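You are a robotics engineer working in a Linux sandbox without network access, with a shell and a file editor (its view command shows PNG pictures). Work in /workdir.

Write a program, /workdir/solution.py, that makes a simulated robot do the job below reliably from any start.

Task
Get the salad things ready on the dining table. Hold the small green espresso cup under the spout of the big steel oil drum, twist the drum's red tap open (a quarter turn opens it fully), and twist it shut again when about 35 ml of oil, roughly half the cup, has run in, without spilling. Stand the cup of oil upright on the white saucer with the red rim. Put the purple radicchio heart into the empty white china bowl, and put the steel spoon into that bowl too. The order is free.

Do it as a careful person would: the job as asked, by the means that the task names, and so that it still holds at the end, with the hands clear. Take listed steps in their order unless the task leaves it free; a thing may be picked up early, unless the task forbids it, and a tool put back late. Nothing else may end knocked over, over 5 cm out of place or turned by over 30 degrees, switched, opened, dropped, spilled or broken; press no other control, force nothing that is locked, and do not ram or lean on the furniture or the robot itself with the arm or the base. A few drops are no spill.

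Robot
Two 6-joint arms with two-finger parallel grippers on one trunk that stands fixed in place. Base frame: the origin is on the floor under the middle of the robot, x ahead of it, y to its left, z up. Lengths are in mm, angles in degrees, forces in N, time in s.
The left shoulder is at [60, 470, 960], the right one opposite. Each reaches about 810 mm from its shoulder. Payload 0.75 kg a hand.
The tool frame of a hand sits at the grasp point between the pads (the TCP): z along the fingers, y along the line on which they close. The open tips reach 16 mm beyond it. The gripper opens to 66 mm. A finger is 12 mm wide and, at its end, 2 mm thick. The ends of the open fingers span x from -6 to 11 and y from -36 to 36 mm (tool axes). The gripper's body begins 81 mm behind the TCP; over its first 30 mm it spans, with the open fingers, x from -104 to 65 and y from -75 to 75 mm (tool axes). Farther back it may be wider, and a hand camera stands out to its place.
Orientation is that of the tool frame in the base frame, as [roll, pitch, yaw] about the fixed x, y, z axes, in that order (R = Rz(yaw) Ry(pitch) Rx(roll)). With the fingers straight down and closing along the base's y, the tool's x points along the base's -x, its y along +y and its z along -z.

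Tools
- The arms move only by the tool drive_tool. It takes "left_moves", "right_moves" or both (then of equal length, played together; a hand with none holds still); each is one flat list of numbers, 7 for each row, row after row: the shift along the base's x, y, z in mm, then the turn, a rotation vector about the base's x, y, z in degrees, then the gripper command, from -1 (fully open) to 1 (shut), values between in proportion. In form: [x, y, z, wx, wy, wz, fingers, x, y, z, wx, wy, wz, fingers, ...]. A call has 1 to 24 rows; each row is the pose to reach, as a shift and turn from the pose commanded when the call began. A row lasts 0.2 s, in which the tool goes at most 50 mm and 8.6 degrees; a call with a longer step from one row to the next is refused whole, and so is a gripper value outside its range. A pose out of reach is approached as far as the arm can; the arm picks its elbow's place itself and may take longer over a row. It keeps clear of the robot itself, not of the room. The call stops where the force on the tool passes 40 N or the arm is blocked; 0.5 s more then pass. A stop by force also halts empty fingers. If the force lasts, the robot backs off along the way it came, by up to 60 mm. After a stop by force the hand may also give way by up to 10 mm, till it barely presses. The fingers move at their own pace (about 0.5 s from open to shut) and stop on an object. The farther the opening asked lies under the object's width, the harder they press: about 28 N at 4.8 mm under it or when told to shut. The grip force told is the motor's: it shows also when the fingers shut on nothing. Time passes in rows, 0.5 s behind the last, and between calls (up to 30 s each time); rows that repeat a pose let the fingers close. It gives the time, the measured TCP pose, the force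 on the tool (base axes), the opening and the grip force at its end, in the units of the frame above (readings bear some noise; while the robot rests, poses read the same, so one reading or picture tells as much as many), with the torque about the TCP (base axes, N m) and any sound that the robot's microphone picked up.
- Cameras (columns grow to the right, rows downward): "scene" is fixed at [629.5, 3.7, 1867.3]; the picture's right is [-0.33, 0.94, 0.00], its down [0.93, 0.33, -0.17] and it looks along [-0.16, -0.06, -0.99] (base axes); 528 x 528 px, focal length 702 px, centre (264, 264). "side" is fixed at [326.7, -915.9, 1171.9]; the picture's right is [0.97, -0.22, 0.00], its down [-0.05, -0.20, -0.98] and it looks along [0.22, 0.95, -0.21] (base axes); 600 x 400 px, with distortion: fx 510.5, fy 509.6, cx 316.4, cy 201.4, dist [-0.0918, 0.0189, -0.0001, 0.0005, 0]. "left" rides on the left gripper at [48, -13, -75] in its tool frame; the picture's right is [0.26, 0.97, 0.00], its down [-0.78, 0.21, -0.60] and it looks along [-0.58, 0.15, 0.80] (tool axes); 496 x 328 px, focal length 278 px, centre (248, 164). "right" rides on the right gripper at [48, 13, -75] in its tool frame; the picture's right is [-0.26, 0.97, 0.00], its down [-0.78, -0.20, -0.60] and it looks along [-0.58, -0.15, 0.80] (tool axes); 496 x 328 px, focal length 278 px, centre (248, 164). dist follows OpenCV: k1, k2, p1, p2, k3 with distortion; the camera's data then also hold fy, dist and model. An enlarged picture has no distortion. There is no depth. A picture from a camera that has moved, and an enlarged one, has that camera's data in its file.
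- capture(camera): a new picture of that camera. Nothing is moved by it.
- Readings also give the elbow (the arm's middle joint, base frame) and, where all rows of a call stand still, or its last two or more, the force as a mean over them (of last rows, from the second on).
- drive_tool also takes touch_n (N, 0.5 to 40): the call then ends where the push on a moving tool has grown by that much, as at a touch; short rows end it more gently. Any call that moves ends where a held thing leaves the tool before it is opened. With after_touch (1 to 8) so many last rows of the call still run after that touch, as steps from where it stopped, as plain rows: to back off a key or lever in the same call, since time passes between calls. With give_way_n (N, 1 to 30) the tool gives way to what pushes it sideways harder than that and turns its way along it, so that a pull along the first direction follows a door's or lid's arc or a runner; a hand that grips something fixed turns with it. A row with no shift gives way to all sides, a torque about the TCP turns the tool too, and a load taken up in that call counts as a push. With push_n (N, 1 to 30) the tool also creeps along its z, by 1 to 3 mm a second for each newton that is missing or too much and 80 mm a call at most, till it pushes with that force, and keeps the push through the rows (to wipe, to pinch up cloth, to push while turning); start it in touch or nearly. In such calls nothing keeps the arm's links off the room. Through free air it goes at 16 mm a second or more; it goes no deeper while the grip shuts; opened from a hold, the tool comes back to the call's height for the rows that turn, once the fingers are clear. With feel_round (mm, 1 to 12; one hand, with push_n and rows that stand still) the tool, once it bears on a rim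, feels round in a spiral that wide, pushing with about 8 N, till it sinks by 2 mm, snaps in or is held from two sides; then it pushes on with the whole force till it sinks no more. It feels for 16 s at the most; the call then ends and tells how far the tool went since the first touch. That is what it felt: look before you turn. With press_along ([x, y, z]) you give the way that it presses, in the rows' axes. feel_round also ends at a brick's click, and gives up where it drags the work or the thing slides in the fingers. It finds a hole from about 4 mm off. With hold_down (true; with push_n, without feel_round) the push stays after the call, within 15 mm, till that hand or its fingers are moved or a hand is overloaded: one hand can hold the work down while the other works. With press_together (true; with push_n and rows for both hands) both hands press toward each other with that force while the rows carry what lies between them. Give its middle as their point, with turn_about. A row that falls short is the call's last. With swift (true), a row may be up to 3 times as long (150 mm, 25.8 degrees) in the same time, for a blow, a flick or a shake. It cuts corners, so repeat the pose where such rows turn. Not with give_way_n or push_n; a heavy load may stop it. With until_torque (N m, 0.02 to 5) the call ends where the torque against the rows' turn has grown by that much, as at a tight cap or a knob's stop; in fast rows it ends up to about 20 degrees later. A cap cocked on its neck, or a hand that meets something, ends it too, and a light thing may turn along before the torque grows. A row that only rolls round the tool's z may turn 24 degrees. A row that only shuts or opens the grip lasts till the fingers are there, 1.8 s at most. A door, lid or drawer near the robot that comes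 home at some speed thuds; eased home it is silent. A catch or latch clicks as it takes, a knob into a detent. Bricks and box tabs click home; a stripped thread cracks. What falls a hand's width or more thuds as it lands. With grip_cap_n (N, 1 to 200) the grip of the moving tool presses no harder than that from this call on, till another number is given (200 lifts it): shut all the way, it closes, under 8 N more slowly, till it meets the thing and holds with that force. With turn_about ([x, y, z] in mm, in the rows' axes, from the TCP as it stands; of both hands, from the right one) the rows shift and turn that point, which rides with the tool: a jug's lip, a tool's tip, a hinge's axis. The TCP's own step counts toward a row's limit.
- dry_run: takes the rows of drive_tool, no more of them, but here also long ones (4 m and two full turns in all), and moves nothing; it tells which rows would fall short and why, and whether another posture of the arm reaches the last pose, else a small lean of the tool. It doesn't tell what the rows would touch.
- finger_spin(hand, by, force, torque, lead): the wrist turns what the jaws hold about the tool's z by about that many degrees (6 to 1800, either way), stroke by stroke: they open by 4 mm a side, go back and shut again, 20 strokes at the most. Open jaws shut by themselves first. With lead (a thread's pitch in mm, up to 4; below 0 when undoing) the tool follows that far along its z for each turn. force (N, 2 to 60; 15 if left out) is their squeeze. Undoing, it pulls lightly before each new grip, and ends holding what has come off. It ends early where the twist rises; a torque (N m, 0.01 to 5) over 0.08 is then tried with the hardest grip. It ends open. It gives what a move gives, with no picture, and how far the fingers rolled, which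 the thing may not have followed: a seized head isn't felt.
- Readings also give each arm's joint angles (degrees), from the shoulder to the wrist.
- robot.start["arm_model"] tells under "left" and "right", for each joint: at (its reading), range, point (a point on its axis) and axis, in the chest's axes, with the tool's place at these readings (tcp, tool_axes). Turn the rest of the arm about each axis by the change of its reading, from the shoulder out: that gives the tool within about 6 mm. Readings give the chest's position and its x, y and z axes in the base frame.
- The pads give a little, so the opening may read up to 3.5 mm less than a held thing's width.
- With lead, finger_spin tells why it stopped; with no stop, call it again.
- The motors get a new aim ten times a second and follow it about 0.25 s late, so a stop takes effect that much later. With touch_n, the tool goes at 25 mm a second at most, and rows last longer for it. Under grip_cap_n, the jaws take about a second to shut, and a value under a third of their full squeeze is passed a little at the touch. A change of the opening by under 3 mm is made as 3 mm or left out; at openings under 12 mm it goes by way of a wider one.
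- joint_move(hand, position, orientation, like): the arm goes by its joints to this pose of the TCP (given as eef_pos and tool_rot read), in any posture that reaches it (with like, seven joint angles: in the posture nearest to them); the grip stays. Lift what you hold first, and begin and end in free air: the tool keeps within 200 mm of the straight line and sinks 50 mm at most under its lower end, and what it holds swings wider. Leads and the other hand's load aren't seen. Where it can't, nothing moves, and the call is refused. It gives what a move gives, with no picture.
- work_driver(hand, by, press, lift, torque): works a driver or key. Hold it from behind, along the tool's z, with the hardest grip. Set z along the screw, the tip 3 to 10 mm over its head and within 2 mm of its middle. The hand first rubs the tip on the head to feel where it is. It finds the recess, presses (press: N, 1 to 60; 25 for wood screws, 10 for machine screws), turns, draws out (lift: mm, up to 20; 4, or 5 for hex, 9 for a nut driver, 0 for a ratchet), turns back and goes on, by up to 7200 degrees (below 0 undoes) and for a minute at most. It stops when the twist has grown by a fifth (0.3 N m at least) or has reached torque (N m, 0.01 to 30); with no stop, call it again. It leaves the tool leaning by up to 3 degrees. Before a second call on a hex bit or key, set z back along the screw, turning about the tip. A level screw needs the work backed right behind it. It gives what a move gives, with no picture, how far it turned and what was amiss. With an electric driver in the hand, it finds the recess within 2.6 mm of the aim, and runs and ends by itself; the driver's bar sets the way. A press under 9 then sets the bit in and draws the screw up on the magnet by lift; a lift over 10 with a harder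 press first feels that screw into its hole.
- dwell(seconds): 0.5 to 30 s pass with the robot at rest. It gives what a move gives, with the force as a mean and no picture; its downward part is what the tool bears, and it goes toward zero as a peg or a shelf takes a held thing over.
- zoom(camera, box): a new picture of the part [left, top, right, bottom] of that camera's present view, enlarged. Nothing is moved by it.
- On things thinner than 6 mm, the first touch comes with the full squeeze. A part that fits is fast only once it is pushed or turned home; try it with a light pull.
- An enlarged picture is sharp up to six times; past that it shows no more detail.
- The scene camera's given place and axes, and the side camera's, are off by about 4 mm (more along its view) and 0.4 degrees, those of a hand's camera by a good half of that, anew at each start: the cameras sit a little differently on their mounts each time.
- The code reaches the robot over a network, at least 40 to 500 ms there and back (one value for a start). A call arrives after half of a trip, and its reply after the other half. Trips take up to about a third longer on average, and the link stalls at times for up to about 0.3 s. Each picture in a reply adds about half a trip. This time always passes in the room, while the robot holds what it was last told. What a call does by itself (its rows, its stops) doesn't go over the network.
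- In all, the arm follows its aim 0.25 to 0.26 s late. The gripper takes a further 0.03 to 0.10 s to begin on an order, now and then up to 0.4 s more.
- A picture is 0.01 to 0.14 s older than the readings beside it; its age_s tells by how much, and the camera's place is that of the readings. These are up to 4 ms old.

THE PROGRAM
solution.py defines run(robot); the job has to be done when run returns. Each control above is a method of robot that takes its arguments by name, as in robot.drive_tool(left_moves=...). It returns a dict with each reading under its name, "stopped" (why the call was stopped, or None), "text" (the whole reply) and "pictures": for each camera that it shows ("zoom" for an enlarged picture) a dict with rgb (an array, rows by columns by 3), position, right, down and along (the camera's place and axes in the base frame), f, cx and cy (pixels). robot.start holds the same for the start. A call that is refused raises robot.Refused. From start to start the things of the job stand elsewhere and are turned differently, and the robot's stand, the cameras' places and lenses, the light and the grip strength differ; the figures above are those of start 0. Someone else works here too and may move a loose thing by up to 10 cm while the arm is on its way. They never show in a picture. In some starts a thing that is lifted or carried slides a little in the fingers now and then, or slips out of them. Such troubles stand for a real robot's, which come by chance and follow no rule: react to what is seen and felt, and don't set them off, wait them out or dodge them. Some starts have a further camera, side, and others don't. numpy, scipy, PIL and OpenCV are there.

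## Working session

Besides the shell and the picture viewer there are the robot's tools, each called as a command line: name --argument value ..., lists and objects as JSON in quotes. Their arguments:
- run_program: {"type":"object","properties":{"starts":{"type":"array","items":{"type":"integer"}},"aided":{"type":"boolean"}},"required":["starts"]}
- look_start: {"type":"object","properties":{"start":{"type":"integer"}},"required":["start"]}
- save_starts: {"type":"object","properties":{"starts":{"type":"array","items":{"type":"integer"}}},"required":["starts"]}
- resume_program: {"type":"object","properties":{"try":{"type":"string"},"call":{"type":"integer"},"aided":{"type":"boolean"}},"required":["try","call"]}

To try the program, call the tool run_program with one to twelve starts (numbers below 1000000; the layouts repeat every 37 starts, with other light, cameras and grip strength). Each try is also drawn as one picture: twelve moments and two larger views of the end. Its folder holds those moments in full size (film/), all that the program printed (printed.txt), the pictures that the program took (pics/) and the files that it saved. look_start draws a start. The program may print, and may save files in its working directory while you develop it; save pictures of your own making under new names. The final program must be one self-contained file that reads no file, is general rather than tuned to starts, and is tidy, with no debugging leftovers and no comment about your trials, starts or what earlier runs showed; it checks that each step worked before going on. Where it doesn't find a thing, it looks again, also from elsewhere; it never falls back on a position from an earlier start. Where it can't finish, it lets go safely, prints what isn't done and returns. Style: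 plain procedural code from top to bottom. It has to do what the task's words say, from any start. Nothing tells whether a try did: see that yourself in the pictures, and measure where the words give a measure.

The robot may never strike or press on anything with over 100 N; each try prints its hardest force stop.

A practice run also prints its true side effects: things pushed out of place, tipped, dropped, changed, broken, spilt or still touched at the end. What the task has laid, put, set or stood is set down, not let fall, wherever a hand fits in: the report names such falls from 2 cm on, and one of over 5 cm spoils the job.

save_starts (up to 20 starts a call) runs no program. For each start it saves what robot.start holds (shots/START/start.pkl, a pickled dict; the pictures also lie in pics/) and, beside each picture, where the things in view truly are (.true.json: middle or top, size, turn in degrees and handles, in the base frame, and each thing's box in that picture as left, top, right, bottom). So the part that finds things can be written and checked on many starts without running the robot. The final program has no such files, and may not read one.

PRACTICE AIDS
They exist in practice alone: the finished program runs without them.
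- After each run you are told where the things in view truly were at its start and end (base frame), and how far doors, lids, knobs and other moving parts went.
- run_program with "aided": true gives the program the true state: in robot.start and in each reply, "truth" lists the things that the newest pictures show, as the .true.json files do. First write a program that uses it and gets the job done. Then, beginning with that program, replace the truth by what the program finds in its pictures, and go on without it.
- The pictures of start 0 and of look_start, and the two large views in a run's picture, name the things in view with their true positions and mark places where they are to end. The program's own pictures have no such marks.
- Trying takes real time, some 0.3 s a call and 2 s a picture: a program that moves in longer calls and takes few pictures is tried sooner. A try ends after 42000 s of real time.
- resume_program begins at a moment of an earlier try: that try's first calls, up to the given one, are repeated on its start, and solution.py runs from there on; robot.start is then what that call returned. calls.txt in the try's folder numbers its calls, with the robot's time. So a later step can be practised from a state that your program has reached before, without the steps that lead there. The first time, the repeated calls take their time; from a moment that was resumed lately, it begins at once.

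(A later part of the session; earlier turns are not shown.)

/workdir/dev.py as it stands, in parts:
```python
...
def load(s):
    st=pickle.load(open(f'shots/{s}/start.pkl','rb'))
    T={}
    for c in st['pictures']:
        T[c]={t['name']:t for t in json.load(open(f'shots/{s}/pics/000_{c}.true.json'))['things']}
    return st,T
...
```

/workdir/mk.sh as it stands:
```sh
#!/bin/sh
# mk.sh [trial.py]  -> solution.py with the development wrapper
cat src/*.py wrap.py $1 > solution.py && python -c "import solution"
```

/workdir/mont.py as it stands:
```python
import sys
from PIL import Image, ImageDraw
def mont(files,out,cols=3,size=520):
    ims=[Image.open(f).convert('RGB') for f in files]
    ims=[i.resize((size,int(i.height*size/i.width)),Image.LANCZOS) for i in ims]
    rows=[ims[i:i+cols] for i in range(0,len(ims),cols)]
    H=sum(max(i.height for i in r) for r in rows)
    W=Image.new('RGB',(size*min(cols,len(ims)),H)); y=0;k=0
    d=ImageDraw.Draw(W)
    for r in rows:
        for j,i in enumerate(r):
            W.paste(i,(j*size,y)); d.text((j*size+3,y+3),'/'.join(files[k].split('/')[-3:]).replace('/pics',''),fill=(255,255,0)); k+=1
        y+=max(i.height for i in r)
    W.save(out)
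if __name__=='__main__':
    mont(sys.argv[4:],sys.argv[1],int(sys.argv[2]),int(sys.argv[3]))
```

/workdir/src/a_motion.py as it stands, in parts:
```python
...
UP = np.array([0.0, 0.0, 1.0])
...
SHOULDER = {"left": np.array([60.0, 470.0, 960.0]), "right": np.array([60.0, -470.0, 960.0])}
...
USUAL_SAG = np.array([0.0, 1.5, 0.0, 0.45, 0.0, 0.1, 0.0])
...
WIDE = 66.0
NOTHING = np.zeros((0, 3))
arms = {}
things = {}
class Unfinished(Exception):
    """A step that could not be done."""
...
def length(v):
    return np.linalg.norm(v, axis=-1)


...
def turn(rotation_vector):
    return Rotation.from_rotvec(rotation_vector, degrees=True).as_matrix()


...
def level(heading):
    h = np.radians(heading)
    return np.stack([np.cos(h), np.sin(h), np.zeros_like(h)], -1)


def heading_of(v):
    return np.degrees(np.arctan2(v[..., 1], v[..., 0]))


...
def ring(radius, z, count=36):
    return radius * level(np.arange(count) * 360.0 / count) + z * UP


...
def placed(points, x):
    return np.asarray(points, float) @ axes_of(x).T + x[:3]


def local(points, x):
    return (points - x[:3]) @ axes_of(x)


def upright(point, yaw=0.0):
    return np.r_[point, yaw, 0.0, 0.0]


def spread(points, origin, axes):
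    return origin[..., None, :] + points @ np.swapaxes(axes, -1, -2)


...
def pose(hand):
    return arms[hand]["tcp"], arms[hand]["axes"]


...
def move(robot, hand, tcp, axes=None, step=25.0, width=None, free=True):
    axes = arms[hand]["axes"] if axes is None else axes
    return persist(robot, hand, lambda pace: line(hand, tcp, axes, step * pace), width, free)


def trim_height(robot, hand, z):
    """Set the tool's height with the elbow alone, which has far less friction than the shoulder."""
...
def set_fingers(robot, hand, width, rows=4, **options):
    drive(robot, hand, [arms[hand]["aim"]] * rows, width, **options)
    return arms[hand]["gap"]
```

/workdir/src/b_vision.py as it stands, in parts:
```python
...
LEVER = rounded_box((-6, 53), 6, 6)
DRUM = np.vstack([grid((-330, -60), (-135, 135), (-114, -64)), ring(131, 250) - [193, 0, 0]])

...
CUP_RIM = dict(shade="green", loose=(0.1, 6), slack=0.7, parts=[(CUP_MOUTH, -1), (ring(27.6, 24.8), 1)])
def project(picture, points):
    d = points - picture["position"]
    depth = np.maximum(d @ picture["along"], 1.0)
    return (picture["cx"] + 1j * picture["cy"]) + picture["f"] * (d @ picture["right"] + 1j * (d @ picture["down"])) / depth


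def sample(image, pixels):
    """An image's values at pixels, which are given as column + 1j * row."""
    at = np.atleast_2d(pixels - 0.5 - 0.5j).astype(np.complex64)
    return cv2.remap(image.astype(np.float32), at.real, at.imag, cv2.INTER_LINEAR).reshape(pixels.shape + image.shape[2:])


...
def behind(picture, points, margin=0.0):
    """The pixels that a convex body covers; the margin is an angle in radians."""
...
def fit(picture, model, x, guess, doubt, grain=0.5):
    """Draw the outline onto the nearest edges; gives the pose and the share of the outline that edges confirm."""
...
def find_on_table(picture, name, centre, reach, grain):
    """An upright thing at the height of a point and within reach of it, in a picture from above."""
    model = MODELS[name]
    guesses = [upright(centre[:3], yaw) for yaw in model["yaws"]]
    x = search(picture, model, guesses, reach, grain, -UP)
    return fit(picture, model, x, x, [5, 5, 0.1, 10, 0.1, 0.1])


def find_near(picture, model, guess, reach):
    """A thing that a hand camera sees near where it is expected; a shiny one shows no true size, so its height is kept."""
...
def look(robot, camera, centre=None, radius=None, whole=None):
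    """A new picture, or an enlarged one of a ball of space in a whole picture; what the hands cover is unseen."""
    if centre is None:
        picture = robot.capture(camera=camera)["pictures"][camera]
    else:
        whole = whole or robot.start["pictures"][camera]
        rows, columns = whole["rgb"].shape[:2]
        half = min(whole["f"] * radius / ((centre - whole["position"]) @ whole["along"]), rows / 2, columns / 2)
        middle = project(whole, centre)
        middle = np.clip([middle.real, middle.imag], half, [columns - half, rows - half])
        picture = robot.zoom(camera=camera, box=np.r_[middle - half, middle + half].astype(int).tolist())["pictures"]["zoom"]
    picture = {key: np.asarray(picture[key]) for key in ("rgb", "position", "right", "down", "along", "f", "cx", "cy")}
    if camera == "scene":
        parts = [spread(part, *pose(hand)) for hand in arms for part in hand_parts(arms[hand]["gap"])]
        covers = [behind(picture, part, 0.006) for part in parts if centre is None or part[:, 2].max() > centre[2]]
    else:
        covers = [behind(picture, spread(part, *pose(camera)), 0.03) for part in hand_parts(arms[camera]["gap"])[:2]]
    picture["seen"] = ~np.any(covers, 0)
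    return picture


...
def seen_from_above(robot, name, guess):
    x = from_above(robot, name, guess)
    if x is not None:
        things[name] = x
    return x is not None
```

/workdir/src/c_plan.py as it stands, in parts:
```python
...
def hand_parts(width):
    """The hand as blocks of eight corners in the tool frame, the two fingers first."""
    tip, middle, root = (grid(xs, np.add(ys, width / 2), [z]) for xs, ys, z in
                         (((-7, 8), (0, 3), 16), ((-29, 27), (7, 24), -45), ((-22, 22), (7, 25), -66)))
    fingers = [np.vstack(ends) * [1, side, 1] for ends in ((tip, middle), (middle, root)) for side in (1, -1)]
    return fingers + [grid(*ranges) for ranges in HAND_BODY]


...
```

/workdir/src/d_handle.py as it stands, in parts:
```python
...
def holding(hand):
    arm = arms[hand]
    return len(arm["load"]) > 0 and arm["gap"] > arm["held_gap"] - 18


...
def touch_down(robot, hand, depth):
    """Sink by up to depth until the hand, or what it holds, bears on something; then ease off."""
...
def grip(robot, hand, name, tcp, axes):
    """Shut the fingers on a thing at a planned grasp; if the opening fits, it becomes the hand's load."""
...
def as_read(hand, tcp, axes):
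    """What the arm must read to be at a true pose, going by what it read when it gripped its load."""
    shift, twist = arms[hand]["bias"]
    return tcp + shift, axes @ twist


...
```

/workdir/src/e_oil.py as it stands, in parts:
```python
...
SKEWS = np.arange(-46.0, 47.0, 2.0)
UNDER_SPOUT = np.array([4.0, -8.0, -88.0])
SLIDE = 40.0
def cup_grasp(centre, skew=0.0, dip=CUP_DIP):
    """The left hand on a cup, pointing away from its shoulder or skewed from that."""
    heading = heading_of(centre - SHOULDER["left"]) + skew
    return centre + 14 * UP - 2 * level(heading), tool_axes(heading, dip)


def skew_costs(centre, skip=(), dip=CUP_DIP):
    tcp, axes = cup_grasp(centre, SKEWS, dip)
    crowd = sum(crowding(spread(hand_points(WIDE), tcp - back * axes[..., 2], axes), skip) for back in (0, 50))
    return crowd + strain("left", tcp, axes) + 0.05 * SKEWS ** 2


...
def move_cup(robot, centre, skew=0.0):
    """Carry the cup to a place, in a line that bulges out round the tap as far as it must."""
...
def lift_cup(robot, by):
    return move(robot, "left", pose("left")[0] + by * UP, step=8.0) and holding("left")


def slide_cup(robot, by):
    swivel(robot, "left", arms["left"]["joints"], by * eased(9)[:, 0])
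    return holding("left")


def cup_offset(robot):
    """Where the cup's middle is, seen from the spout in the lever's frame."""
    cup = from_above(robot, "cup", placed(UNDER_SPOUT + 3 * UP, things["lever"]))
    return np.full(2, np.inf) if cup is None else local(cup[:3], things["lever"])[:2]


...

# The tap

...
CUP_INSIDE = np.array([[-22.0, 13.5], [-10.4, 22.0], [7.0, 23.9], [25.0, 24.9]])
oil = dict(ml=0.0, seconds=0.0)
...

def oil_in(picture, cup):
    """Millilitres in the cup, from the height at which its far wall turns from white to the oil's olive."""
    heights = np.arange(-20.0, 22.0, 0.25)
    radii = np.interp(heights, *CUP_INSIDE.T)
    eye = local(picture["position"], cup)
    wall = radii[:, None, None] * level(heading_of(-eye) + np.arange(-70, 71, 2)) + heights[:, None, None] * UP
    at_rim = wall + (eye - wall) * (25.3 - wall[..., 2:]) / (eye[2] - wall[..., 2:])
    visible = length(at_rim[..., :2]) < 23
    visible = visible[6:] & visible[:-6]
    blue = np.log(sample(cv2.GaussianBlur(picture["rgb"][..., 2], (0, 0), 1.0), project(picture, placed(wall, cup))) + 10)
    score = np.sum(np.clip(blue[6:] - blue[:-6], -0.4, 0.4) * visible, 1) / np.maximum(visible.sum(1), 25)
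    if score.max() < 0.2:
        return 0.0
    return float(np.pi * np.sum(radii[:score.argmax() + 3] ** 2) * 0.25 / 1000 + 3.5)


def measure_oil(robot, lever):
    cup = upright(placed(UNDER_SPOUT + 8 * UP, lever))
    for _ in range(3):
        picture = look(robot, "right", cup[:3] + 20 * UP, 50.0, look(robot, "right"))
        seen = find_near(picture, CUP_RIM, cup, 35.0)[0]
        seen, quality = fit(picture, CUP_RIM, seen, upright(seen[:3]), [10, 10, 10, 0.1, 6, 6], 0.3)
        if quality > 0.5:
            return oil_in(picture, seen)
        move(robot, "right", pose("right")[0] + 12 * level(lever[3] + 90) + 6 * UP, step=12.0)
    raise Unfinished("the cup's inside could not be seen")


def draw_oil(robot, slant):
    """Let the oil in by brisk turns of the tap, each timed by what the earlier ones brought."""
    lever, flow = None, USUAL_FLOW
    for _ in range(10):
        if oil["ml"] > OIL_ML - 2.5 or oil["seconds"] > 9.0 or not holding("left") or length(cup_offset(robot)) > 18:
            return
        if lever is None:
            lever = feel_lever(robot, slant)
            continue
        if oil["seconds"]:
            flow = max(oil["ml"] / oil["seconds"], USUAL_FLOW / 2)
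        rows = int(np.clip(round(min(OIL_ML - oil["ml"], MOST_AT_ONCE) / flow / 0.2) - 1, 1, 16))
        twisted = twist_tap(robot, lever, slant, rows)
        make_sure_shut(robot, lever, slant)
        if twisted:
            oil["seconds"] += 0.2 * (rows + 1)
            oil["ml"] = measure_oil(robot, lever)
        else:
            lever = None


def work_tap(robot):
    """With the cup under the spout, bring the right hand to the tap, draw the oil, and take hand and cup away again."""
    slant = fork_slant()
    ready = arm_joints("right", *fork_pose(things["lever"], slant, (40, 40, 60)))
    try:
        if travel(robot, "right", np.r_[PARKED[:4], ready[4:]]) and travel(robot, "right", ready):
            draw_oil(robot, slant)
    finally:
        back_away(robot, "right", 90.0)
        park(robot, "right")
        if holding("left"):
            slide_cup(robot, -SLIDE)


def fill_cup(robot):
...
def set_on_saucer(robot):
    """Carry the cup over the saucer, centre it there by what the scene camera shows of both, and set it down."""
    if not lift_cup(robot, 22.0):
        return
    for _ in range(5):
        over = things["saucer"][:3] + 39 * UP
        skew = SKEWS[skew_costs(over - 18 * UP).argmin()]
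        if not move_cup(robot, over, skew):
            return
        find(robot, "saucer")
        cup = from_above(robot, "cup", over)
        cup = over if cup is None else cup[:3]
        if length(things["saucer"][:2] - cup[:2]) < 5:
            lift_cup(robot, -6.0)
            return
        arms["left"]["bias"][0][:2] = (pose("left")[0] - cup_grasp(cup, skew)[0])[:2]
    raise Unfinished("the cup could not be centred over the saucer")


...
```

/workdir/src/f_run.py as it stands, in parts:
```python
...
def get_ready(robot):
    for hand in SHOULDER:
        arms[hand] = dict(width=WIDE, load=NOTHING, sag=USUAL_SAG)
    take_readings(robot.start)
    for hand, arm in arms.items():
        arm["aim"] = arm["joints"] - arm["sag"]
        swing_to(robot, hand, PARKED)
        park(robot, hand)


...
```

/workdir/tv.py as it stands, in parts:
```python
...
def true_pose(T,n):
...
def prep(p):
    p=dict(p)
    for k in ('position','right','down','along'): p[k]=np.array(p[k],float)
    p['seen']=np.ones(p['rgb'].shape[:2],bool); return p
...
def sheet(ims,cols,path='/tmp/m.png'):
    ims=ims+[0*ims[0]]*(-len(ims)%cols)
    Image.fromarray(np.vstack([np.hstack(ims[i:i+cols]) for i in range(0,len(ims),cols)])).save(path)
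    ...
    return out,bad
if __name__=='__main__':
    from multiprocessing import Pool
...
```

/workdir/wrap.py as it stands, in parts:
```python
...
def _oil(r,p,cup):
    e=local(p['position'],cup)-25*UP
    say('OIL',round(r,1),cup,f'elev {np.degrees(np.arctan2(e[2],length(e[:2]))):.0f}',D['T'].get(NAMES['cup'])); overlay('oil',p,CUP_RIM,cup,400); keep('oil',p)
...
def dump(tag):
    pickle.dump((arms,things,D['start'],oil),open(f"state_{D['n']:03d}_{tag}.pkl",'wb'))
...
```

View /workdir/pics/m.png

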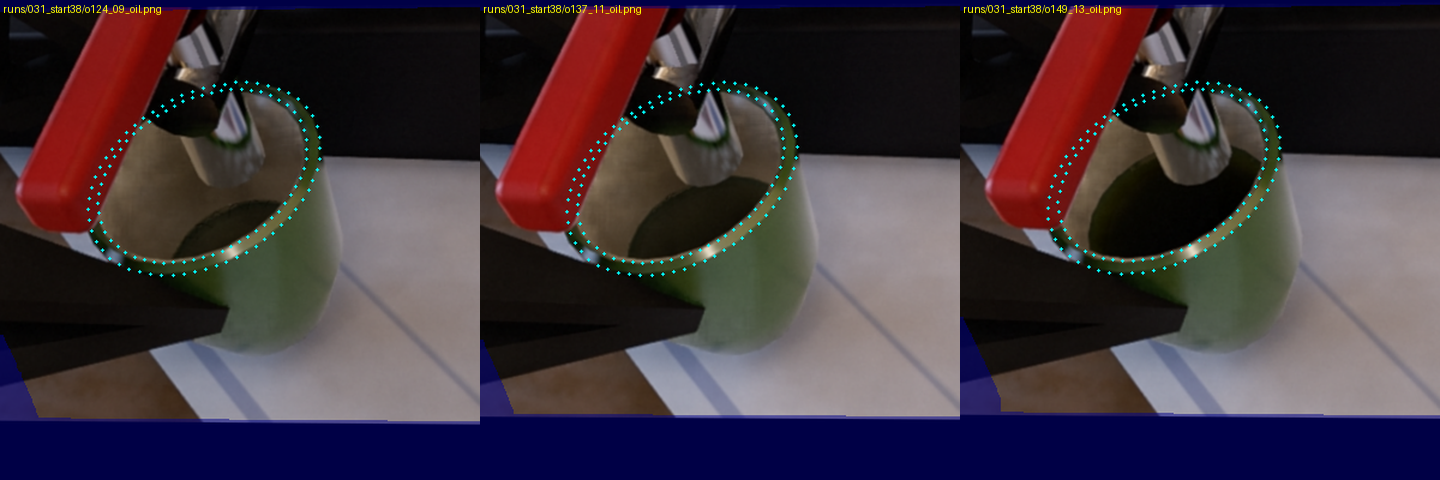

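```bash
cd /workdir && sed -n '/^\[77 /,/^\[94 /p' runs/031_start38/log.txt | cut -c1-220; python mont.py pics/m.png 4 380 runs/031_start63/o{107_12,119_13,145_16,222_25}_topcup.png runs/030_start26/o{099_08,120_12}_topcup.png runs/031_start63/film/{06,07}*.png
```

```text
[77 157s] grip cup True 53.5 bias [-0.4  3.5  1.6]
[78 160s]   l 7 at [464.1 134.8 859.3] [-14.  29.  -5.] err [ 0.6 -1.1  1.6] rot 0.4 gap 54.5 q [ 51.  28. 115.  64. -36. -34.] F [  8. -10. -10.] sag [1.3 0.4] 
[79 164s]   l 19 at [550.3 115.6 852.7] [-36.  30.  -4.] err [-1.4 -0.9 -4.9] rot 0.4 gap 54.5 q [ 36.  36. 100.   0. -16.   4.] F [-10.   7.   4.] sag [1.6 0.4] 
[80 166s]   l 5 at [553.3 113.1 847.8] [-36.  28.  -4.] err [ 3.  -2.5  9.1] rot 1.3 gap 54.5 q [ 36.  37. 100.   1. -19.   4.] F [-9.  6.  8.] sag [1.3 0.2] 
[81 169s]   l 7 at [555.6 111.4 846.6] [-36.  28.  -4.] err [ 2.3 -1.7  6.8] rot 0.9 gap 54.5 q [ 36.  38.  99.  -0. -20.   5.] F [-2.  2.  9.] sag [1.3 0.2] 
[82 171s]   l 9 at [556.3 110.4 845.7] [-36.  27.  -4.] err [ 3.  -2.7 11.9] rot 1.8 gap 54.8 q [ 36.  38.  99.   0. -21.   4.] F [ 2. -3. 10.] sag [1.3 0.2] 
[83 173s]   l 2 at [556.3 110.3 845.6] [-36.  27.  -4.] err [0.4 0.3 0.5] rot 0.2 gap 54.8 q [ 36.  38.  99.   0. -21.   4.] F [-0. -2.  7.] sag [1.3 0.2] 
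[83 173s] touch True
[85 175s] top cup [556.5 103.4 816.   -1. ] q0.99 true [557.4  97.5 816.  108.    1. ] err [-0.9  5.9  0. ]
[86 179s] grip cup True 53.7 bias [-0.1  7.3  9.5]
[87 180s]   l 4 at [553.7 112.9 842.8] [-36.  29.  -4.] err [-1.1  1.  -4.7] rot 1.1 gap 53.7 q [ 36.  38. 100.  -0. -19.   4.] F [  8.  -6. -10.] sag [1.4 0.2] 
[88 183s]   l 10 at [573.6  56.9 840.7] [-39.  28.  -4.] err [-0.9  2.3 -4.8] rot 0.6 gap 52.4 q [ 39.  45.  85.  -0. -12.   4.] F [-13.  11.   4.] sag [1.5 0.5] 
[89 185s]   l 4 at [574.3  54.8 841.5] [-39.  28.  -4.] err [-0.2  0.2 -1. ] rot 0.4 gap 52.4 q [ 39.  45.  85.   2. -12.   2.] F [-12.  11.   4.] sag [1.5 0.4] 
[90 188s]   swivel l [ 1.4  5.  10.4 16.7 23.3 29.6 35.  38.6 40.  40. ] -> 38.1 at [597.5  85.2 841.5] gap 52.4 dq [-3.4, 0.0, 0.0, 0.0, -1.1, 0.0, 1.1] F [ 2. -2. -2.] tap -0.0 [608.0, 71.0, 902.0]
[91 188s] top cup [601.3  79.4 819.   -0.9] q0.94 true [601.4  71.5 825.  108.    3. ] err [-0.1  7.8 -6. ]
[91 188s] cup offset [ 2.3 -8.6]
[91 188s] slant [18. 30.]
[94 200s]   r 33 at [ 402.5 -327.6 1163.7] [ 36.  20. 174.] err [-5.  -2.6 12.5] rot 1.8 gap 65.9 q [ 10. -32. 125.  55.  30. 114.] F [ 9. -2. -0.] sag [0.9 0.3] 
```

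View /workdir/pics/m.png

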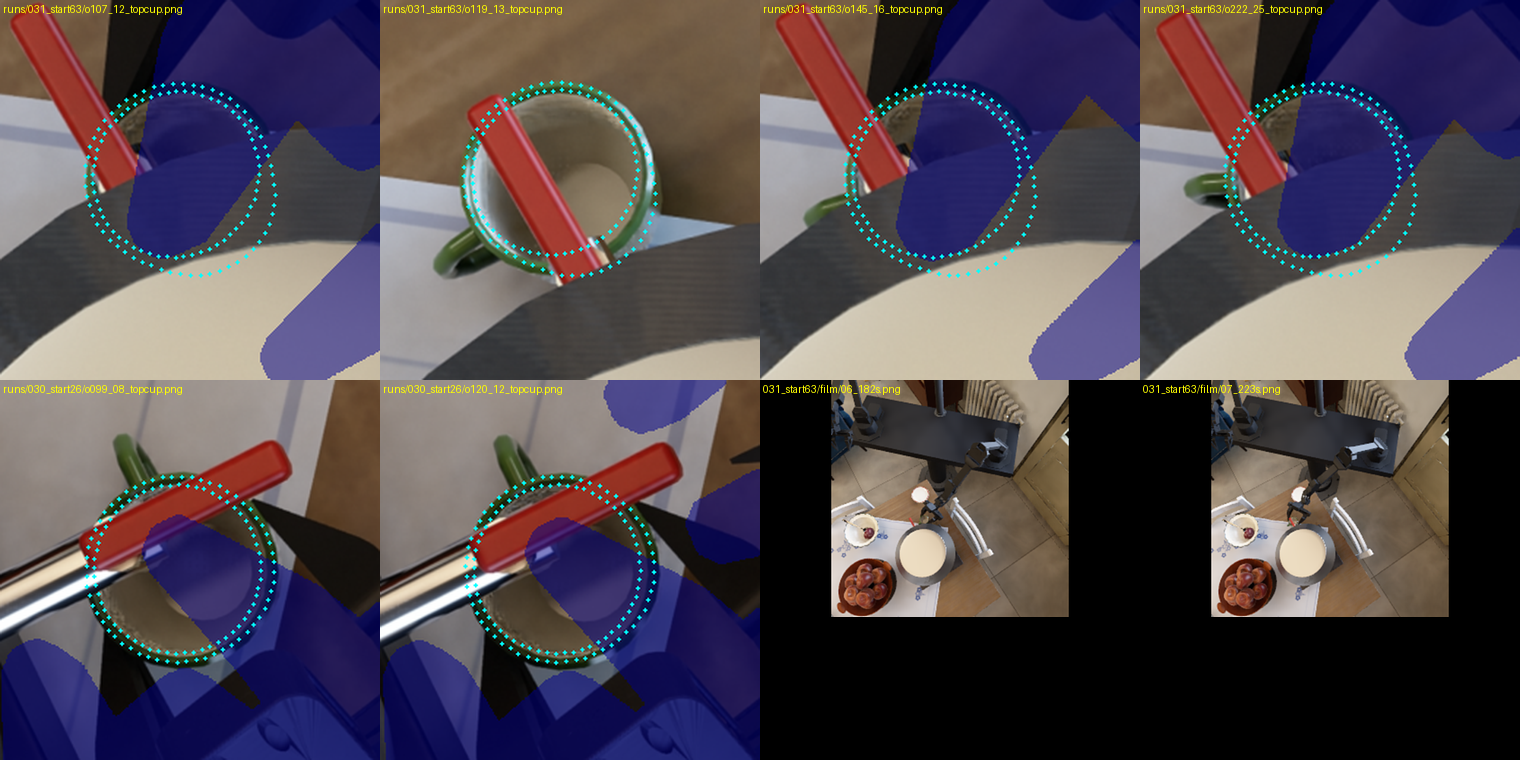

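save_starts --starts '[74,75,76,77,84,88,100,111,112,114,121,125,137,151,158,162,174,188,211,248]'

```text
shots/74: start.pkl, pics/000_scene.true.json, pics/000_right.true.json, pics/000_left.true.json, pics/000_side.true.json
shots/75: start.pkl, pics/000_scene.true.json, pics/000_right.true.json, pics/000_left.true.json, pics/000_side.true.json
shots/76: start.pkl, pics/000_scene.true.json, pics/000_right.true.json, pics/000_left.true.json, pics/000_side.true.json
shots/77: start.pkl, pics/000_scene.true.json, pics/000_right.true.json, pics/000_left.true.json, pics/000_side.true.json
shots/84: start.pkl, pics/000_scene.true.json, pics/000_right.true.json, pics/000_left.true.json, pics/000_side.true.json
shots/88: start.pkl, pics/000_scene.true.json, pics/000_right.true.json, pics/000_left.true.json, pics/000_side.true.json
shots/100: start.pkl, pics/000_scene.true.json, pics/000_right.true.json, pics/000_left.true.json, pics/000_side.true.json
shots/111: start.pkl, pics/000_scene.true.json, pics/000_right.true.json, pics/000_left.true.json, pics/000_side.true.json
shots/112: start.pkl, pics/000_scene.true.json, pics/000_right.true.json, pics/000_left.true.json, pics/000_side.true.json
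shots/114: start.pkl, pics/000_scene.true.json, pics/000_right.true.json, pics/000_left.true.json, pics/000_side.true.json
shots/121: start.pkl, pics/000_scene.true.json, pics/000_right.true.json, pics/000_left.true.json, pics/000_side.true.json
shots/125: start.pkl, pics/000_scene.true.json, pics/000_right.true.json, pics/000_left.true.json, pics/000_side.true.json
shots/137: start.pkl, pics/000_scene.true.json, pics/000_right.true.json, pics/000_left.true.json, pics/000_side.true.json
shots/151: start.pkl, pics/000_scene.true.json, pics/000_right.true.json, pics/000_left.true.json, pics/000_side.true.json
shots/158: start.pkl, pics/000_scene.true.json, pics/000_right.true.json, pics/000_left.true.json, pics/000_side.true.json
shots/162: start.pkl, pics/000_scene.true.json, pics/000_right.true.json, pics/000_left.true.json, pics/000_side.true.json
shots/174: start.pkl, pics/000_scene.true.json, pics/000_right.true.json, pics/000_left.true.json, pics/000_side.true.json
shots/188: start.pkl, pics/000_scene.true.json, pics/000_right.true.json, pics/000_left.true.json, pics/000_side.true.json
shots/211: start.pkl, pics/000_scene.true.json, pics/000_right.true.json, pics/000_left.true.json, pics/000_side.true.json
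shots/248: start.pkl, pics/000_scene.true.json, pics/000_right.true.json, pics/000_left.true.json, pics/000_side.true.json
```

```bash
cd /workdir
grep -E "top lever|felt" runs/031_start63/log.txt | head -4 | cut -c1-200; for s in 37 46 49 56; do grep "cup offset" -B1 runs/031_start$s/log.txt | grep "top cup" | cut -c1-130 | sed -n '1p;$p'; done; sed -n 12,30p tv.py; cat dev.py | head -30
```

```text
[4 4s] top lever [671.8  61.3 904.  225.7] q0.98 
[83 146s] top lever [670.1  59.5 904.  225.7] q1.00 true [ 679.   71.  904. -135.    0.] err [ -8.9 -11.5  -0. ]
[117 210s] top lever [670.1  59.4 904.  225.5] q1.00 true [ 679.   71.  904. -135.    0.] err [ -8.9 -11.6  -0. ]
[155 279s] top lever [672.1  61.4 904.  225.6] q0.95 true [ 679.   71.  904. -135.    0.] err [-6.9 -9.6 -0. ]
[89 157s] top cup [606.3  74.9 819.   -1. ] q0.73 true [598.6  74.5 818.  -72.    0. ] err [7.7 0.4 1. ]
[134 234s] top cup [608.5  76.1 819.   -0.3] q0.73 true [601.6  74.5 822.  -72.    1. ] err [ 6.9  1.6 -3. ]
[89 165s] top cup [605.   78.9 819.    0.1] q0.72 true [597.8  75.5 818.  -73.    2. ] err [7.3 3.4 1. ]
[134 243s] top cup [607.3  79.3 819.    0. ] q0.68 true [598.8  76.5 821.  -73.    1. ] err [ 8.5  2.8 -2. ]
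[90 158s] top cup [596.9  73.9 819.    0.4] q0.81 true [598.1  70.8 819.  112.    1. ] err [-1.3  3.1 -0. ]
[136 234s] top cup [599.7  76.2 819.    2.1] q0.76 true [600.1  70.8 823.  112.    1. ] err [-0.4  5.4 -4. ]
[94 176s] top cup [598.6  69.4 819.   -0. ] q0.88 true [596.   73.4 818.   -2.    1. ] err [ 2.5 -4.   1. ]
[143 262s] top cup [601.2  70.5 819.    0. ] q0.85 true [598.   73.4 821.   -2.    1. ] err [ 3.2 -2.9 -2. ]
    if n=='saucer': c[2]=803
    if n=='bowl': c[2]=864
    if n=='radicchio': yaw+=90
    if n=='lever': c=np.array([*t['pivot'][:2],904.]); yaw=225+t['now']
    return upright(c,yaw)
def layout(s):
    st,T=dev.load(s); T={**T.get('side',{}),**T['scene']}; things.clear()
    for n in MODELS:
        t=true_pose(T,n); things[n]=t if t is not None else upright([679,71,904],225)
def prep(p):
    p=dict(p)
    for k in ('position','right','down','along'): p[k]=np.array(p[k],float)
    p['seen']=np.ones(p['rgb'].shape[:2],bool); return p
def drawn(p,model,x,size=240,rad=None):
    rad=rad or size_of(model)+20
    v=facing(p,x[:3],rad,2*rad/size); im=np.clip(v['rgb'],0,255).astype(np.uint8); im[~v['seen']]=im[~v['seen']]//2+np.uint8([0,0,90])
    for a in project(v,placed(contour(v,model,x)[0],x)): cv2.circle(im,(int(a.real),int(a.imag)),1,(0,255,255),-1)
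    return cv2.resize(im,(size,size))
def sheet(ims,cols,path='/tmp/m.png'):
import json,pickle,numpy as np,cv2
from PIL import Image
def load(s):
    st=pickle.load(open(f'shots/{s}/start.pkl','rb'))
    T={}
    for c in st['pictures']:
        T[c]={t['name']:t for t in json.load(open(f'shots/{s}/pics/000_{c}.true.json'))['things']}
    return st,T
def loadpic(path):
    p=json.load(open(path.replace('.png','.json')))
    for k in ('position','right','down','along'): p[k]=np.array(p[k],float)
    p['rgb']=np.array(Image.open(path).convert('RGB'))
    return p
def proj(p,P):
    d=np.asarray(P,float)-p['position']
    x=d@p['right']/(d@p['along']); y=d@p['down']/(d@p['along'])
    if 'dist' in p:
        k=p['dist']; r2=x*x+y*y; s=1+k[0]*r2+k[1]*r2*r2
        return np.stack([p['cx']+p['f']*x*s,p['cy']+p['fy']*y*s],-1)
    return np.stack([p['cx']+p['f']*x,p['cy']+p['f']*y],-1)
def ray(p,uv):
    uv=np.asarray(uv,float)
    x=(uv[...,0]-p['cx'])/p['f']; y=(uv[...,1]-p['cy'])/p.get('fy',p['f'])
    if 'dist' in p:
        k=p['dist']; x0,y0=x,y
        for _ in range(8):
            r2=x*x+y*y; s=1+k[0]*r2+k[1]*r2*r2; x,y=x0/s,y0/s
    return x[...,None]*p['right']+y[...,None]*p['down']+p['along']
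def onz(p,uv,z):
    r=ray(p,uv); return p['position']+r*((z-p['position'][2])/r[...,2])[...,None]
```

```bash
cd /workdir && cat > t9.py <<'E'
exec(open('tv.py').read().split("def one")[0])
import os
rows=[]
for s in sorted(int(d) for d in os.listdir('shots')):
    st,T=dev.load(s); p=prep(st['pictures']['scene']); 
    st0,T0=dev.load(s%37); A={**T0.get('side',{}),**T0['scene']}
    lv=true_pose(A,'lever'); lv=upright([679,71,904],225) if lv is None else lv
    m=behind(p,placed(np.vstack([ring(131,320)-[193,0,0],ring(131,-60)-[193,0,0]]),lv))
    us=np.arange(-60,120.)
    def edge(z):
        px=project(p,placed(np.c_[us,0*us,0*us+z],lv)); h=sample(m,px)>.5
        return us[h].max() if h.any() else -99
    print(s,s%37,p['position'].round(),'local',local(p['position'],lv).round(),'lever hidden to u',edge(0),'cup to',edge(-60),'side' in st['pictures'],'f',round(p['f']),p['rgb'].shape[:2],'tap' if 'oil tap' in T['scene'] else '-')
E
python t9.py; python - <<'E'
import json
print(json.load(open('/workdir/runs/031_start63/pics/000_scene.json')))
E
```

```text
0 0 [ 630.    4. 1867.] local [ 33.  62. 963.] lever hidden to u -57.0 cup to -99 True f 702 (528, 528) tap
1 1 [ 498.  119. 1842.] local [  44. -112.  938.] lever hidden to u -57.0 cup to -99 True f 481 (528, 528) tap
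2 2 [ 692. -318. 1790.] local [216. 334. 886.] lever hidden to u -46.0 cup to -99 True f 560 (528, 528) tap
3 3 [ 603. -164. 1874.] local [220. 113. 970.] lever hidden to u -46.0 cup to -99 True f 605 (528, 528) tap
4 4 [ 163.  -15. 1797.] local [ 375. -254.  893.] lever hidden to u -37.0 cup to -99 True f 725 (528, 528) tap
5 5 [ 767. -122. 1808.] local [ 24. 249. 904.] lever hidden to u -57.0 cup to -99 True f 504 (528, 528) tap
6 6 [ 792.  209. 2142.] local [-228.   33. 1238.] lever hidden to u -5.0 cup to 6.0 True f 725 (528, 528) tap
7 7 [ 603. -190. 1841.] local [188. 181. 937.] lever hidden to u -47.0 cup to -99 True f 540 (528, 528) tap
8 8 [ 361. -120. 1854.] local [310. -40. 950.] lever hidden to u -40.0 cup to -99 True f 535 (528, 528) tap
9 9 [ 534. -276. 1853.] local [298. 192. 949.] lever hidden to u -41.0 cup to -99 True f 647 (528, 528) tap
10 10 [ 560. -230. 1823.] local [297. 229. 919.] lever hidden to u -41.0 cup to -99 True f 671 (528, 528) tap
11 11 [ 677.  -15. 1836.] local [ 12. 109. 932.] lever hidden to u -58.0 cup to -99 True f 583 (528, 528) tap
12 12 [ 553. -138. 1861.] local [187. 108. 957.] lever hidden to u -47.0 cup to -99 True f 565 (528, 528) tap
13 13 [ 638. -130. 1840.] local [121. 163. 936.] lever hidden to u -50.0 cup to -99 True f 499 (528, 528) tap
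14 14 [ 634. -184. 1854.] local [212. 198. 950.] lever hidden to u -45.0 cup to -99 True f 549 (528, 528) tap
15 15 [ 646.   68. 1830.] local [-24.  29. 926.] lever hidden to u -60.0 cup to -99 True f 577 (528, 528) tap
16 16 [ 568.  -42. 1854.] local [108.  52. 950.] lever hidden to u -53.0 cup to -99 True f 487 (528, 528) tap
17 17 [ 434. -346. 1816.] local [418. 171. 912.] lever hidden to u -33.0 cup to -99 True f 533 (528, 528) tap
18 18 [ 621. -295. 1821.] local [250. 268. 917.] lever hidden to u -44.0 cup to -99 True f 594 (528, 528) tap
19 19 [ 296. -167. 1834.] local [389. -52. 930.] lever hidden to u -34.0 cup to -99 True f 555 (528, 528) tap
20 20 [ 596. -331. 1817.] local [293. 275. 913.] lever hidden to u -42.0 cup to -99 True f 724 (528, 528) tap
21 21 [ 654. -106. 1837.] local [ 92. 158. 933.] lever hidden to u -53.0 cup to -99 True f 496 (528, 528) tap
22 22 [ 657. -340. 1807.] local [256. 325. 903.] lever hidden to u -43.0 cup to -99 True f 545 (528, 528) tap
23 23 [ 629.   37. 1837.] local [ 10.  39. 933.] lever hidden to u -57.0 cup to -99 True f 606 (528, 528) tap
24 24 [ 619.  -47. 1848.] local [ 76.  91. 944.] lever hidden to u -55.0 cup to -99 True f 492 (528, 528) tap
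25 25 [ 551.  153. 1825.] local [-18. -99. 921.] lever hidden to u -60.0 cup to -99 True f 511 (528, 528) tap
26 26 [ 484.   20. 2071.] local [ 174. -102. 1167.] lever hidden to u -52.0 cup to -99 True f 725 (528, 528) -
74 0 [ 508. -115. 1883.] local [203.  60. 979.] lever hidden to u -46.0 cup to -99 True f 506 (528, 528) tap
75 1 [ 573.  -35. 1857.] local [100.  50. 953.] lever hidden to u -53.0 cup to -99 True f 592 (528, 528) tap
76 2 [ 490. -164. 1843.] local [249.  83. 939.] lever hidden to u -44.0 cup to -99 True f 656 (528, 528) tap
77 3 [ 622.  260. 2055.] local [ -94. -174. 1151.] lever hidden to u -60.0 cup to -59.0 True f 622 (528, 528) tap
84 10 [ 614. -233. 1815.] local [261. 270. 911.] lever hidden to u -42.0 cup to -99 True f 556 (528, 528) tap
88 14 [ 119.   14. 1985.] local [ 436. -306. 1081.] lever hidden to u -37.0 cup to -99 True f 691 (528, 528) tap
100 26 [ 666. -203. 1858.] local [203. 184. 954.] lever hidden to u -47.0 cup to -99 True f 572 (528, 528) tap
111 0 [ 609.  -92. 1872.] local [115. 115. 968.] lever hidden to u -52.0 cup to -99 True f 556 (528, 528) tap
112 1 [ 730. -168. 1823.] local [ 83. 255. 919.] lever hidden to u -53.0 cup to -99 True f 480 (528, 528) tap
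114 3 [ 685.  127. 1834.] local [-44. -35. 930.] lever hidden to u -99 cup to -99 True f 519 (528, 528) tap
121 10 [ 369.   17. 1842.] local [257. -81. 938.] lever hidden to u -43.0 cup to -99 True f 578 (528, 528) tap
125 14 [ 695. -102. 1850.] local [111. 184. 946.] lever hidden to u -50.0 cup to -60.0 True f 486 (528, 528) tap
137 26 [ 680.   70. 2060.] local [  -0.    1. 1156.] lever hidden to u -59.0 cup to -99 True f 670 (528, 528) -
151 3 [ 674.  297. 2044.] local [-157. -164. 1140.] lever hidden to u -37.0 cup to -34.0 True f 629 (528, 528) -
158 10 [ 184.  -78. 1794.] local [ 456. -144.  890.] lever hidden to u -30.0 cup to -99 True f 621 (528, 528) tap
162 14 [ 395.  -84. 1876.] local [310. -42. 972.] lever hidden to u -40.0 cup to -99 True f 572 (528, 528) tap
174 26 [ 694.  170. 1814.] local [-80. -60. 910.] lever hidden to u -56.0 cup to -54.0 True f 502 (528, 528) tap
188 3 [ 831.  322. 2001.] local [-285.  -70. 1097.] lever hidden to u 28.0 cup to 45.0 True f 418 (528, 528) -
211 26 [ 881. -400. 2137.] local [ 191.  476. 1233.] lever hidden to u -53.0 cup to -99 True f 725 (528, 528) tap
248 26 [ 396.  526. 1987.] local [-121. -522. 1083.] lever hidden to u -99 cup to -99 True f 725 (528, 528) -
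{'position': [824.5, 314.5, 2000.5], 'right': [-0.2396, 0.9709, 0.0], 'down': [0.9184, 0.2266, -0.3242], 'along': [-0.3148, -0.0777, -0.946], 'f': 423.9, 'cx': 264.0, 'cy': 264.0, 'age_s': 0.108}
```

```bash
cd /workdir
cat > to2.py <<'E'
exec(open('tv.py').read().split("def one")[0])
import pickle
fs=sorted(glob.glob('runs/02[4-9]*/k*_oil.pkl')+glob.glob('runs/0[3-9]*/k*_oil.pkl'))
def data():
    try: return pickle.load(open('oil_cache.pkl','rb'))
    except Exception: return {}
C=data()
for f in fs:
    if f in C: continue
    p,T,th,ar=pickle.load(open(f,'rb'))
    cup=upright(p['position']+p['along']*0)
    lv=th['lever']; cup=upright(placed(UNDER_SPOUT+8*UP,lv))
    seen=find_near(p,CUP_RIM,cup,45.)[0]; seen,q=fit(p,CUP_RIM,seen,upright(seen[:3]),[10,10,10,.1,6,6],.3)
    C[f]=(seen,q)
pickle.dump(C,open('oil_cache.pkl','wb'))
if __name__=='__main__':
  ims=[]
  for f in fs:
    p,T,th,ar=pickle.load(open(f,'rb')); cup,q=C[f]
    heights=np.arange(24,-22,-.25); radii=np.interp(heights,*CUP_INSIDE.T); eye=local(p['position'],cup)
    wall=radii[:,None,None]*level(heading_of(-eye)+np.arange(90,-91,-1))+heights[:,None,None]*UP
    at=wall+(eye-wall)*(25.3-wall[...,2:])/(eye[2]-wall[...,2:]); vis=length(at[...,:2])<23.5
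    im=sample(p['rgb'],project(p,placed(wall,cup))); im=np.clip(im*1.5,0,255).astype(np.uint8); im[~vis]=(0,0,90)
    cv2.putText(im,f"{f[5:8]}/{f.split('start')[1].split('/')[0]} {oil_in(p,cup):.0f} q{q:.2f}",(2,180),0,.42,(255,255,0),1); ims.append(im)
  sheet(ims,8,'pics/m.png'); print(len(ims))
E
python to2.py
```

```text
40
```

View /workdir/pics/m.png

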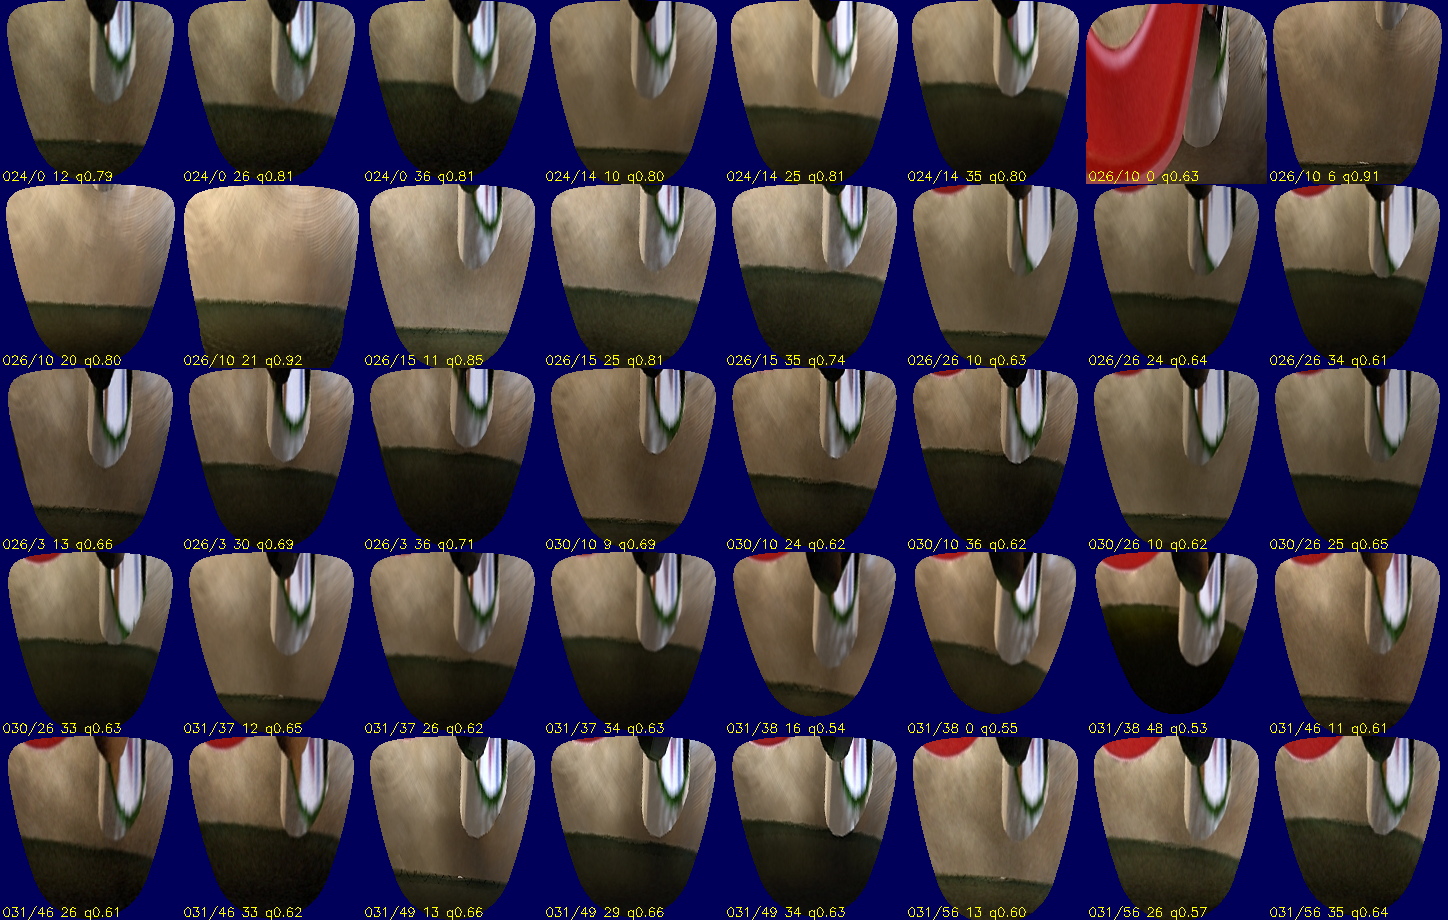

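```bash
cd /workdir && python - <<'E'
p='src/e_oil.py'; s=open(p).read()
a=s.index('def cup_offset(robot):'); b=s.index('# The tap')
s=s[:a]+'''def hover_cup(robot):
    """Feel for the table and hold the cup just off it, wherever it has slid in the fingers."""
    touched = touch_down(robot, "left", 24.0)
    trim_height(robot, "left", pose("left")[0][2] + 3.5)
    return touched and holding("left")


def cup_offset(robot):
    """Where the cup's middle is, seen from the spout in the lever's frame; tap, hand and drum may hide most of it."""
    under = placed(UNDER_SPOUT + 3 * UP, things["lever"])
    cup, quality = find_on_table(look(robot, "scene", under, 75.0), "cup", under, 20.0, 1.0)
    return local(cup[:3], things["lever"])[:2] if quality > 0.3 else np.full(2, np.inf)


def stand_beside_spout(robot):
    """Standing the cup there sets it upright; it is then located and gripped anew at the right height."""
    under = placed(UNDER_SPOUT, things["lever"])
    beside = under - 58 * level(heading_of(under - SHOULDER["left"]))
    if not (lift_cup(robot, 30.0) and move_cup(robot, beside + 30 * UP) and touch_down(robot, "left", 54.0)
            and holding("left")):
        return False
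    set_fingers(robot, "left", WIDE)
    arms["left"]["load"] = NOTHING
    height = as_read("left", *cup_grasp(beside))[0][2]
    trim_height(robot, "left", np.clip(pose("left")[0][2], height - 4, height + 4))
    return seen_from_above(robot, "cup", beside) and grip(robot, "left", "cup", *cup_grasp(things["cup"][:3]))


def hold_under_spout(robot):
    """The spout is barely higher than the cup, so the cup is slid in from the front, just off the table."""
    out = placed(UNDER_SPOUT, things["lever"]) - SHOULDER["left"]
    front = SHOULDER["left"] + turn(-np.degrees(SLIDE / length(out[:2])) * UP) @ out
    if not (lift_cup(robot, 10.0) and move_cup(robot, front + 8 * UP) and hover_cup(robot)):
        return False
    if slide_cup(robot, SLIDE) and length(cup_offset(robot) - UNDER_SPOUT[:2]) < 8:
        return True
    slide_cup(robot, -SLIDE)
    return False


'''+s[b:]
a=s.index('def oil_in(picture, cup):'); b=s.index('def draw_oil')
s=s[:a]+'''def oil_in(picture, cup):
    """Millilitres in the cup, from the line, level or slanted, at which its far wall turns from white to olive."""
    heights, around = np.arange(-20.0, 22.0, 0.25), np.arange(-70.0, 71.0, 2.0)
    eye = local(picture["position"], cup)
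    z = heights[:, None, None] + np.outer(np.arange(-8, 9), np.sin(np.radians(around)))
    wall = np.interp(z, *CUP_INSIDE.T)[..., None] * level(heading_of(-eye) + around) + z[..., None] * UP
    at_rim = wall + (eye - wall) * (25.3 - wall[..., 2:]) / (eye[2] - wall[..., 2:])
    visible = length(at_rim[..., :2]) < 23
    visible = visible[6:] & visible[:-6]
    blue = np.log(sample(cv2.GaussianBlur(picture["rgb"][..., 2], (0, 0), 1.0), project(picture, placed(wall, cup))) + 10)
    score = (np.sum(np.clip(blue[6:] - blue[:-6], -0.05, 0.4) * visible, 2) / np.maximum(visible.sum(2), 30)).max(1)
    if score.max() < 0.17:
        return 0.0
    return float(np.pi * np.sum(np.interp(heights[:score.argmax() + 3], *CUP_INSIDE.T) ** 2) * 0.25 / 1000 + 3.5)


def measure_oil(robot, lever):
    """Read the level with the right hand's camera, from another place if the cup is unclear or the level has sunk."""
    cup = upright(placed(UNDER_SPOUT + 8 * UP, lever))
    for _ in range(4):
        picture = look(robot, "right", cup[:3] + 20 * UP, 50.0, look(robot, "right"))
        seen = find_near(picture, CUP_RIM, cup, 35.0)[0]
        seen, quality = fit(picture, CUP_RIM, seen, upright(seen[:3]), [10, 10, 10, 0.1, 6, 6], 0.3)
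        ml = oil_in(picture, seen)
        if quality > 0.45 and ml > oil["ml"] - 3:
            return ml
        move(robot, "right", pose("right")[0] + 12 * level(lever[3] + 90) + 8 * UP, step=12.0)
    raise Unfinished("the oil's level could not be seen")


'''+s[b:]
s=s.replace('''        if holding("left"):
            slide_cup(robot, -SLIDE)
''','''        if holding("left"):
            hover_cup(robot)
            slide_cup(robot, -SLIDE)
''')
s=s.replace('''    if not lift_cup(robot, 22.0):
        return
    for _ in range(5):
        over = things["saucer"][:3] + 39 * UP
        skew = SKEWS[skew_costs(over - 18 * UP).argmin()]''','''    if not lift_cup(robot, 28.0):
        return
    for _ in range(5):
        over = things["saucer"][:3] + 45 * UP
        skew = SKEWS[skew_costs(over - 24 * UP).argmin()]''')
s=s.replace('''            lift_cup(robot, -6.0)
            return
''','''            return
''')
open(p,'w').write(s)
p='src/b_vision.py'; s=open(p).read()
s=s.replace('''    at = np.atleast_2d(pixels - 0.5 - 0.5j).astype(np.complex64)''','''    at = (pixels - 0.5 - 0.5j).reshape(len(pixels), -1).astype(np.complex64)''')
s=s.replace('''what the hands cover is unseen."""''','''what hands or drum cover is unseen."""''')
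s=s.replace('''        parts = [spread(part, *pose(hand)) for hand in arms for part in hand_parts(arms[hand]["gap"])]
''','''        parts = [spread(part, arm["tcp"] - arm["bias"][0], arm["axes"]) for arm in arms.values() for part in hand_parts(arm["gap"])]
        parts += [placed(DRUM, things["lever"])] if "lever" in things else []
''')
s=s.replace('ring(131, 250) - [193, 0, 0]','ring(131, 235) - [193, 0, 0]')
open(p,'w').write(s)
p='src/f_run.py'; s=open(p).read()
s=s.replace('sag=USUAL_SAG)','sag=USUAL_SAG, bias=(np.zeros(3), np.eye(3)))')
open(p,'w').write(s)
E
cat > to3.py <<'E'
exec(open('to2.py').read().split("if __name__")[0])
import inspect,re
src=open('src/e_oil.py').read(); f=src[src.index('def oil_in'):src.index('def measure_oil')].replace('def oil_in','def oil_dbg').replace('    if score.max() < 0.17:','    global SC; SC=score\n    if score.max() < 0.17:'); exec(f)
for f in fs:
    p=pickle.load(open(f,'rb'))[0]; cup,q=C[f]; v=oil_dbg(p,cup); k=SC.argmax(); o=SC.copy(); o[max(k-14,0):k+14]=0
    print(f"{f[5:8]}/{f.split('start')[1].split('/')[0]} {v:.1f} s{SC.max():.2f} 2nd{o.max():.2f}",end=' | ')
E
./mk.sh && python to3.py
```

```text
024/0 12.6 s0.40 2nd0.16 | 024/0 25.1 s0.40 2nd0.17 | 024/0 34.3 s0.33 2nd0.21 | 024/14 9.6 s0.40 2nd0.15 | 024/14 24.3 s0.40 2nd0.16 | 024/14 33.8 s0.36 2nd0.17 | 026/10 9.6 s0.18 2nd0.15 | 026/10 5.9 s0.40 2nd0.10 | 026/10 20.7 s0.40 2nd0.19 | 026/10 20.7 s0.40 2nd0.17 | 026/15 10.9 s0.40 2nd0.17 | 026/15 25.1 s0.40 2nd0.18 | 026/15 34.7 s0.40 2nd0.16 | 026/26 9.9 s0.40 2nd0.16 | 026/26 23.0 s0.40 2nd0.15 | 026/26 33.4 s0.40 2nd0.17 | 026/3 12.2 s0.40 2nd0.13 | 026/3 29.2 s0.40 2nd0.19 | 026/3 35.6 s0.39 2nd0.20 | 030/10 9.3 s0.40 2nd0.16 | 030/10 23.5 s0.40 2nd0.16 | 030/10 34.7 s0.36 2nd0.21 | 030/26 10.2 s0.40 2nd0.16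 | 030/26 23.9 s0.40 2nd0.15 | 030/26 32.6 s0.40 2nd0.19 | 031/37 11.5 s0.40 2nd0.15 | 031/37 25.9 s0.40 2nd0.20 | 031/37 33.0 s0.36 2nd0.19 | 031/38 14.8 s0.39 2nd0.15 | 031/38 27.5 s0.38 2nd0.16 | 031/38 45.7 s0.27 2nd0.18 | 031/46 10.6 s0.40 2nd0.15 | 031/46 24.7 s0.40 2nd0.17 | 031/46 31.7 s0.38 2nd0.21 | 031/49 12.6 s0.40 2nd0.16 | 031/49 27.1 s0.40 2nd0.18 | 031/49 31.7 s0.40 2nd0.18 | 031/56 11.9 s0.40 2nd0.18 | 031/56 24.7 s0.40 2nd0.14 | 031/56 33.0 s0.37 2nd0.19 | 
```

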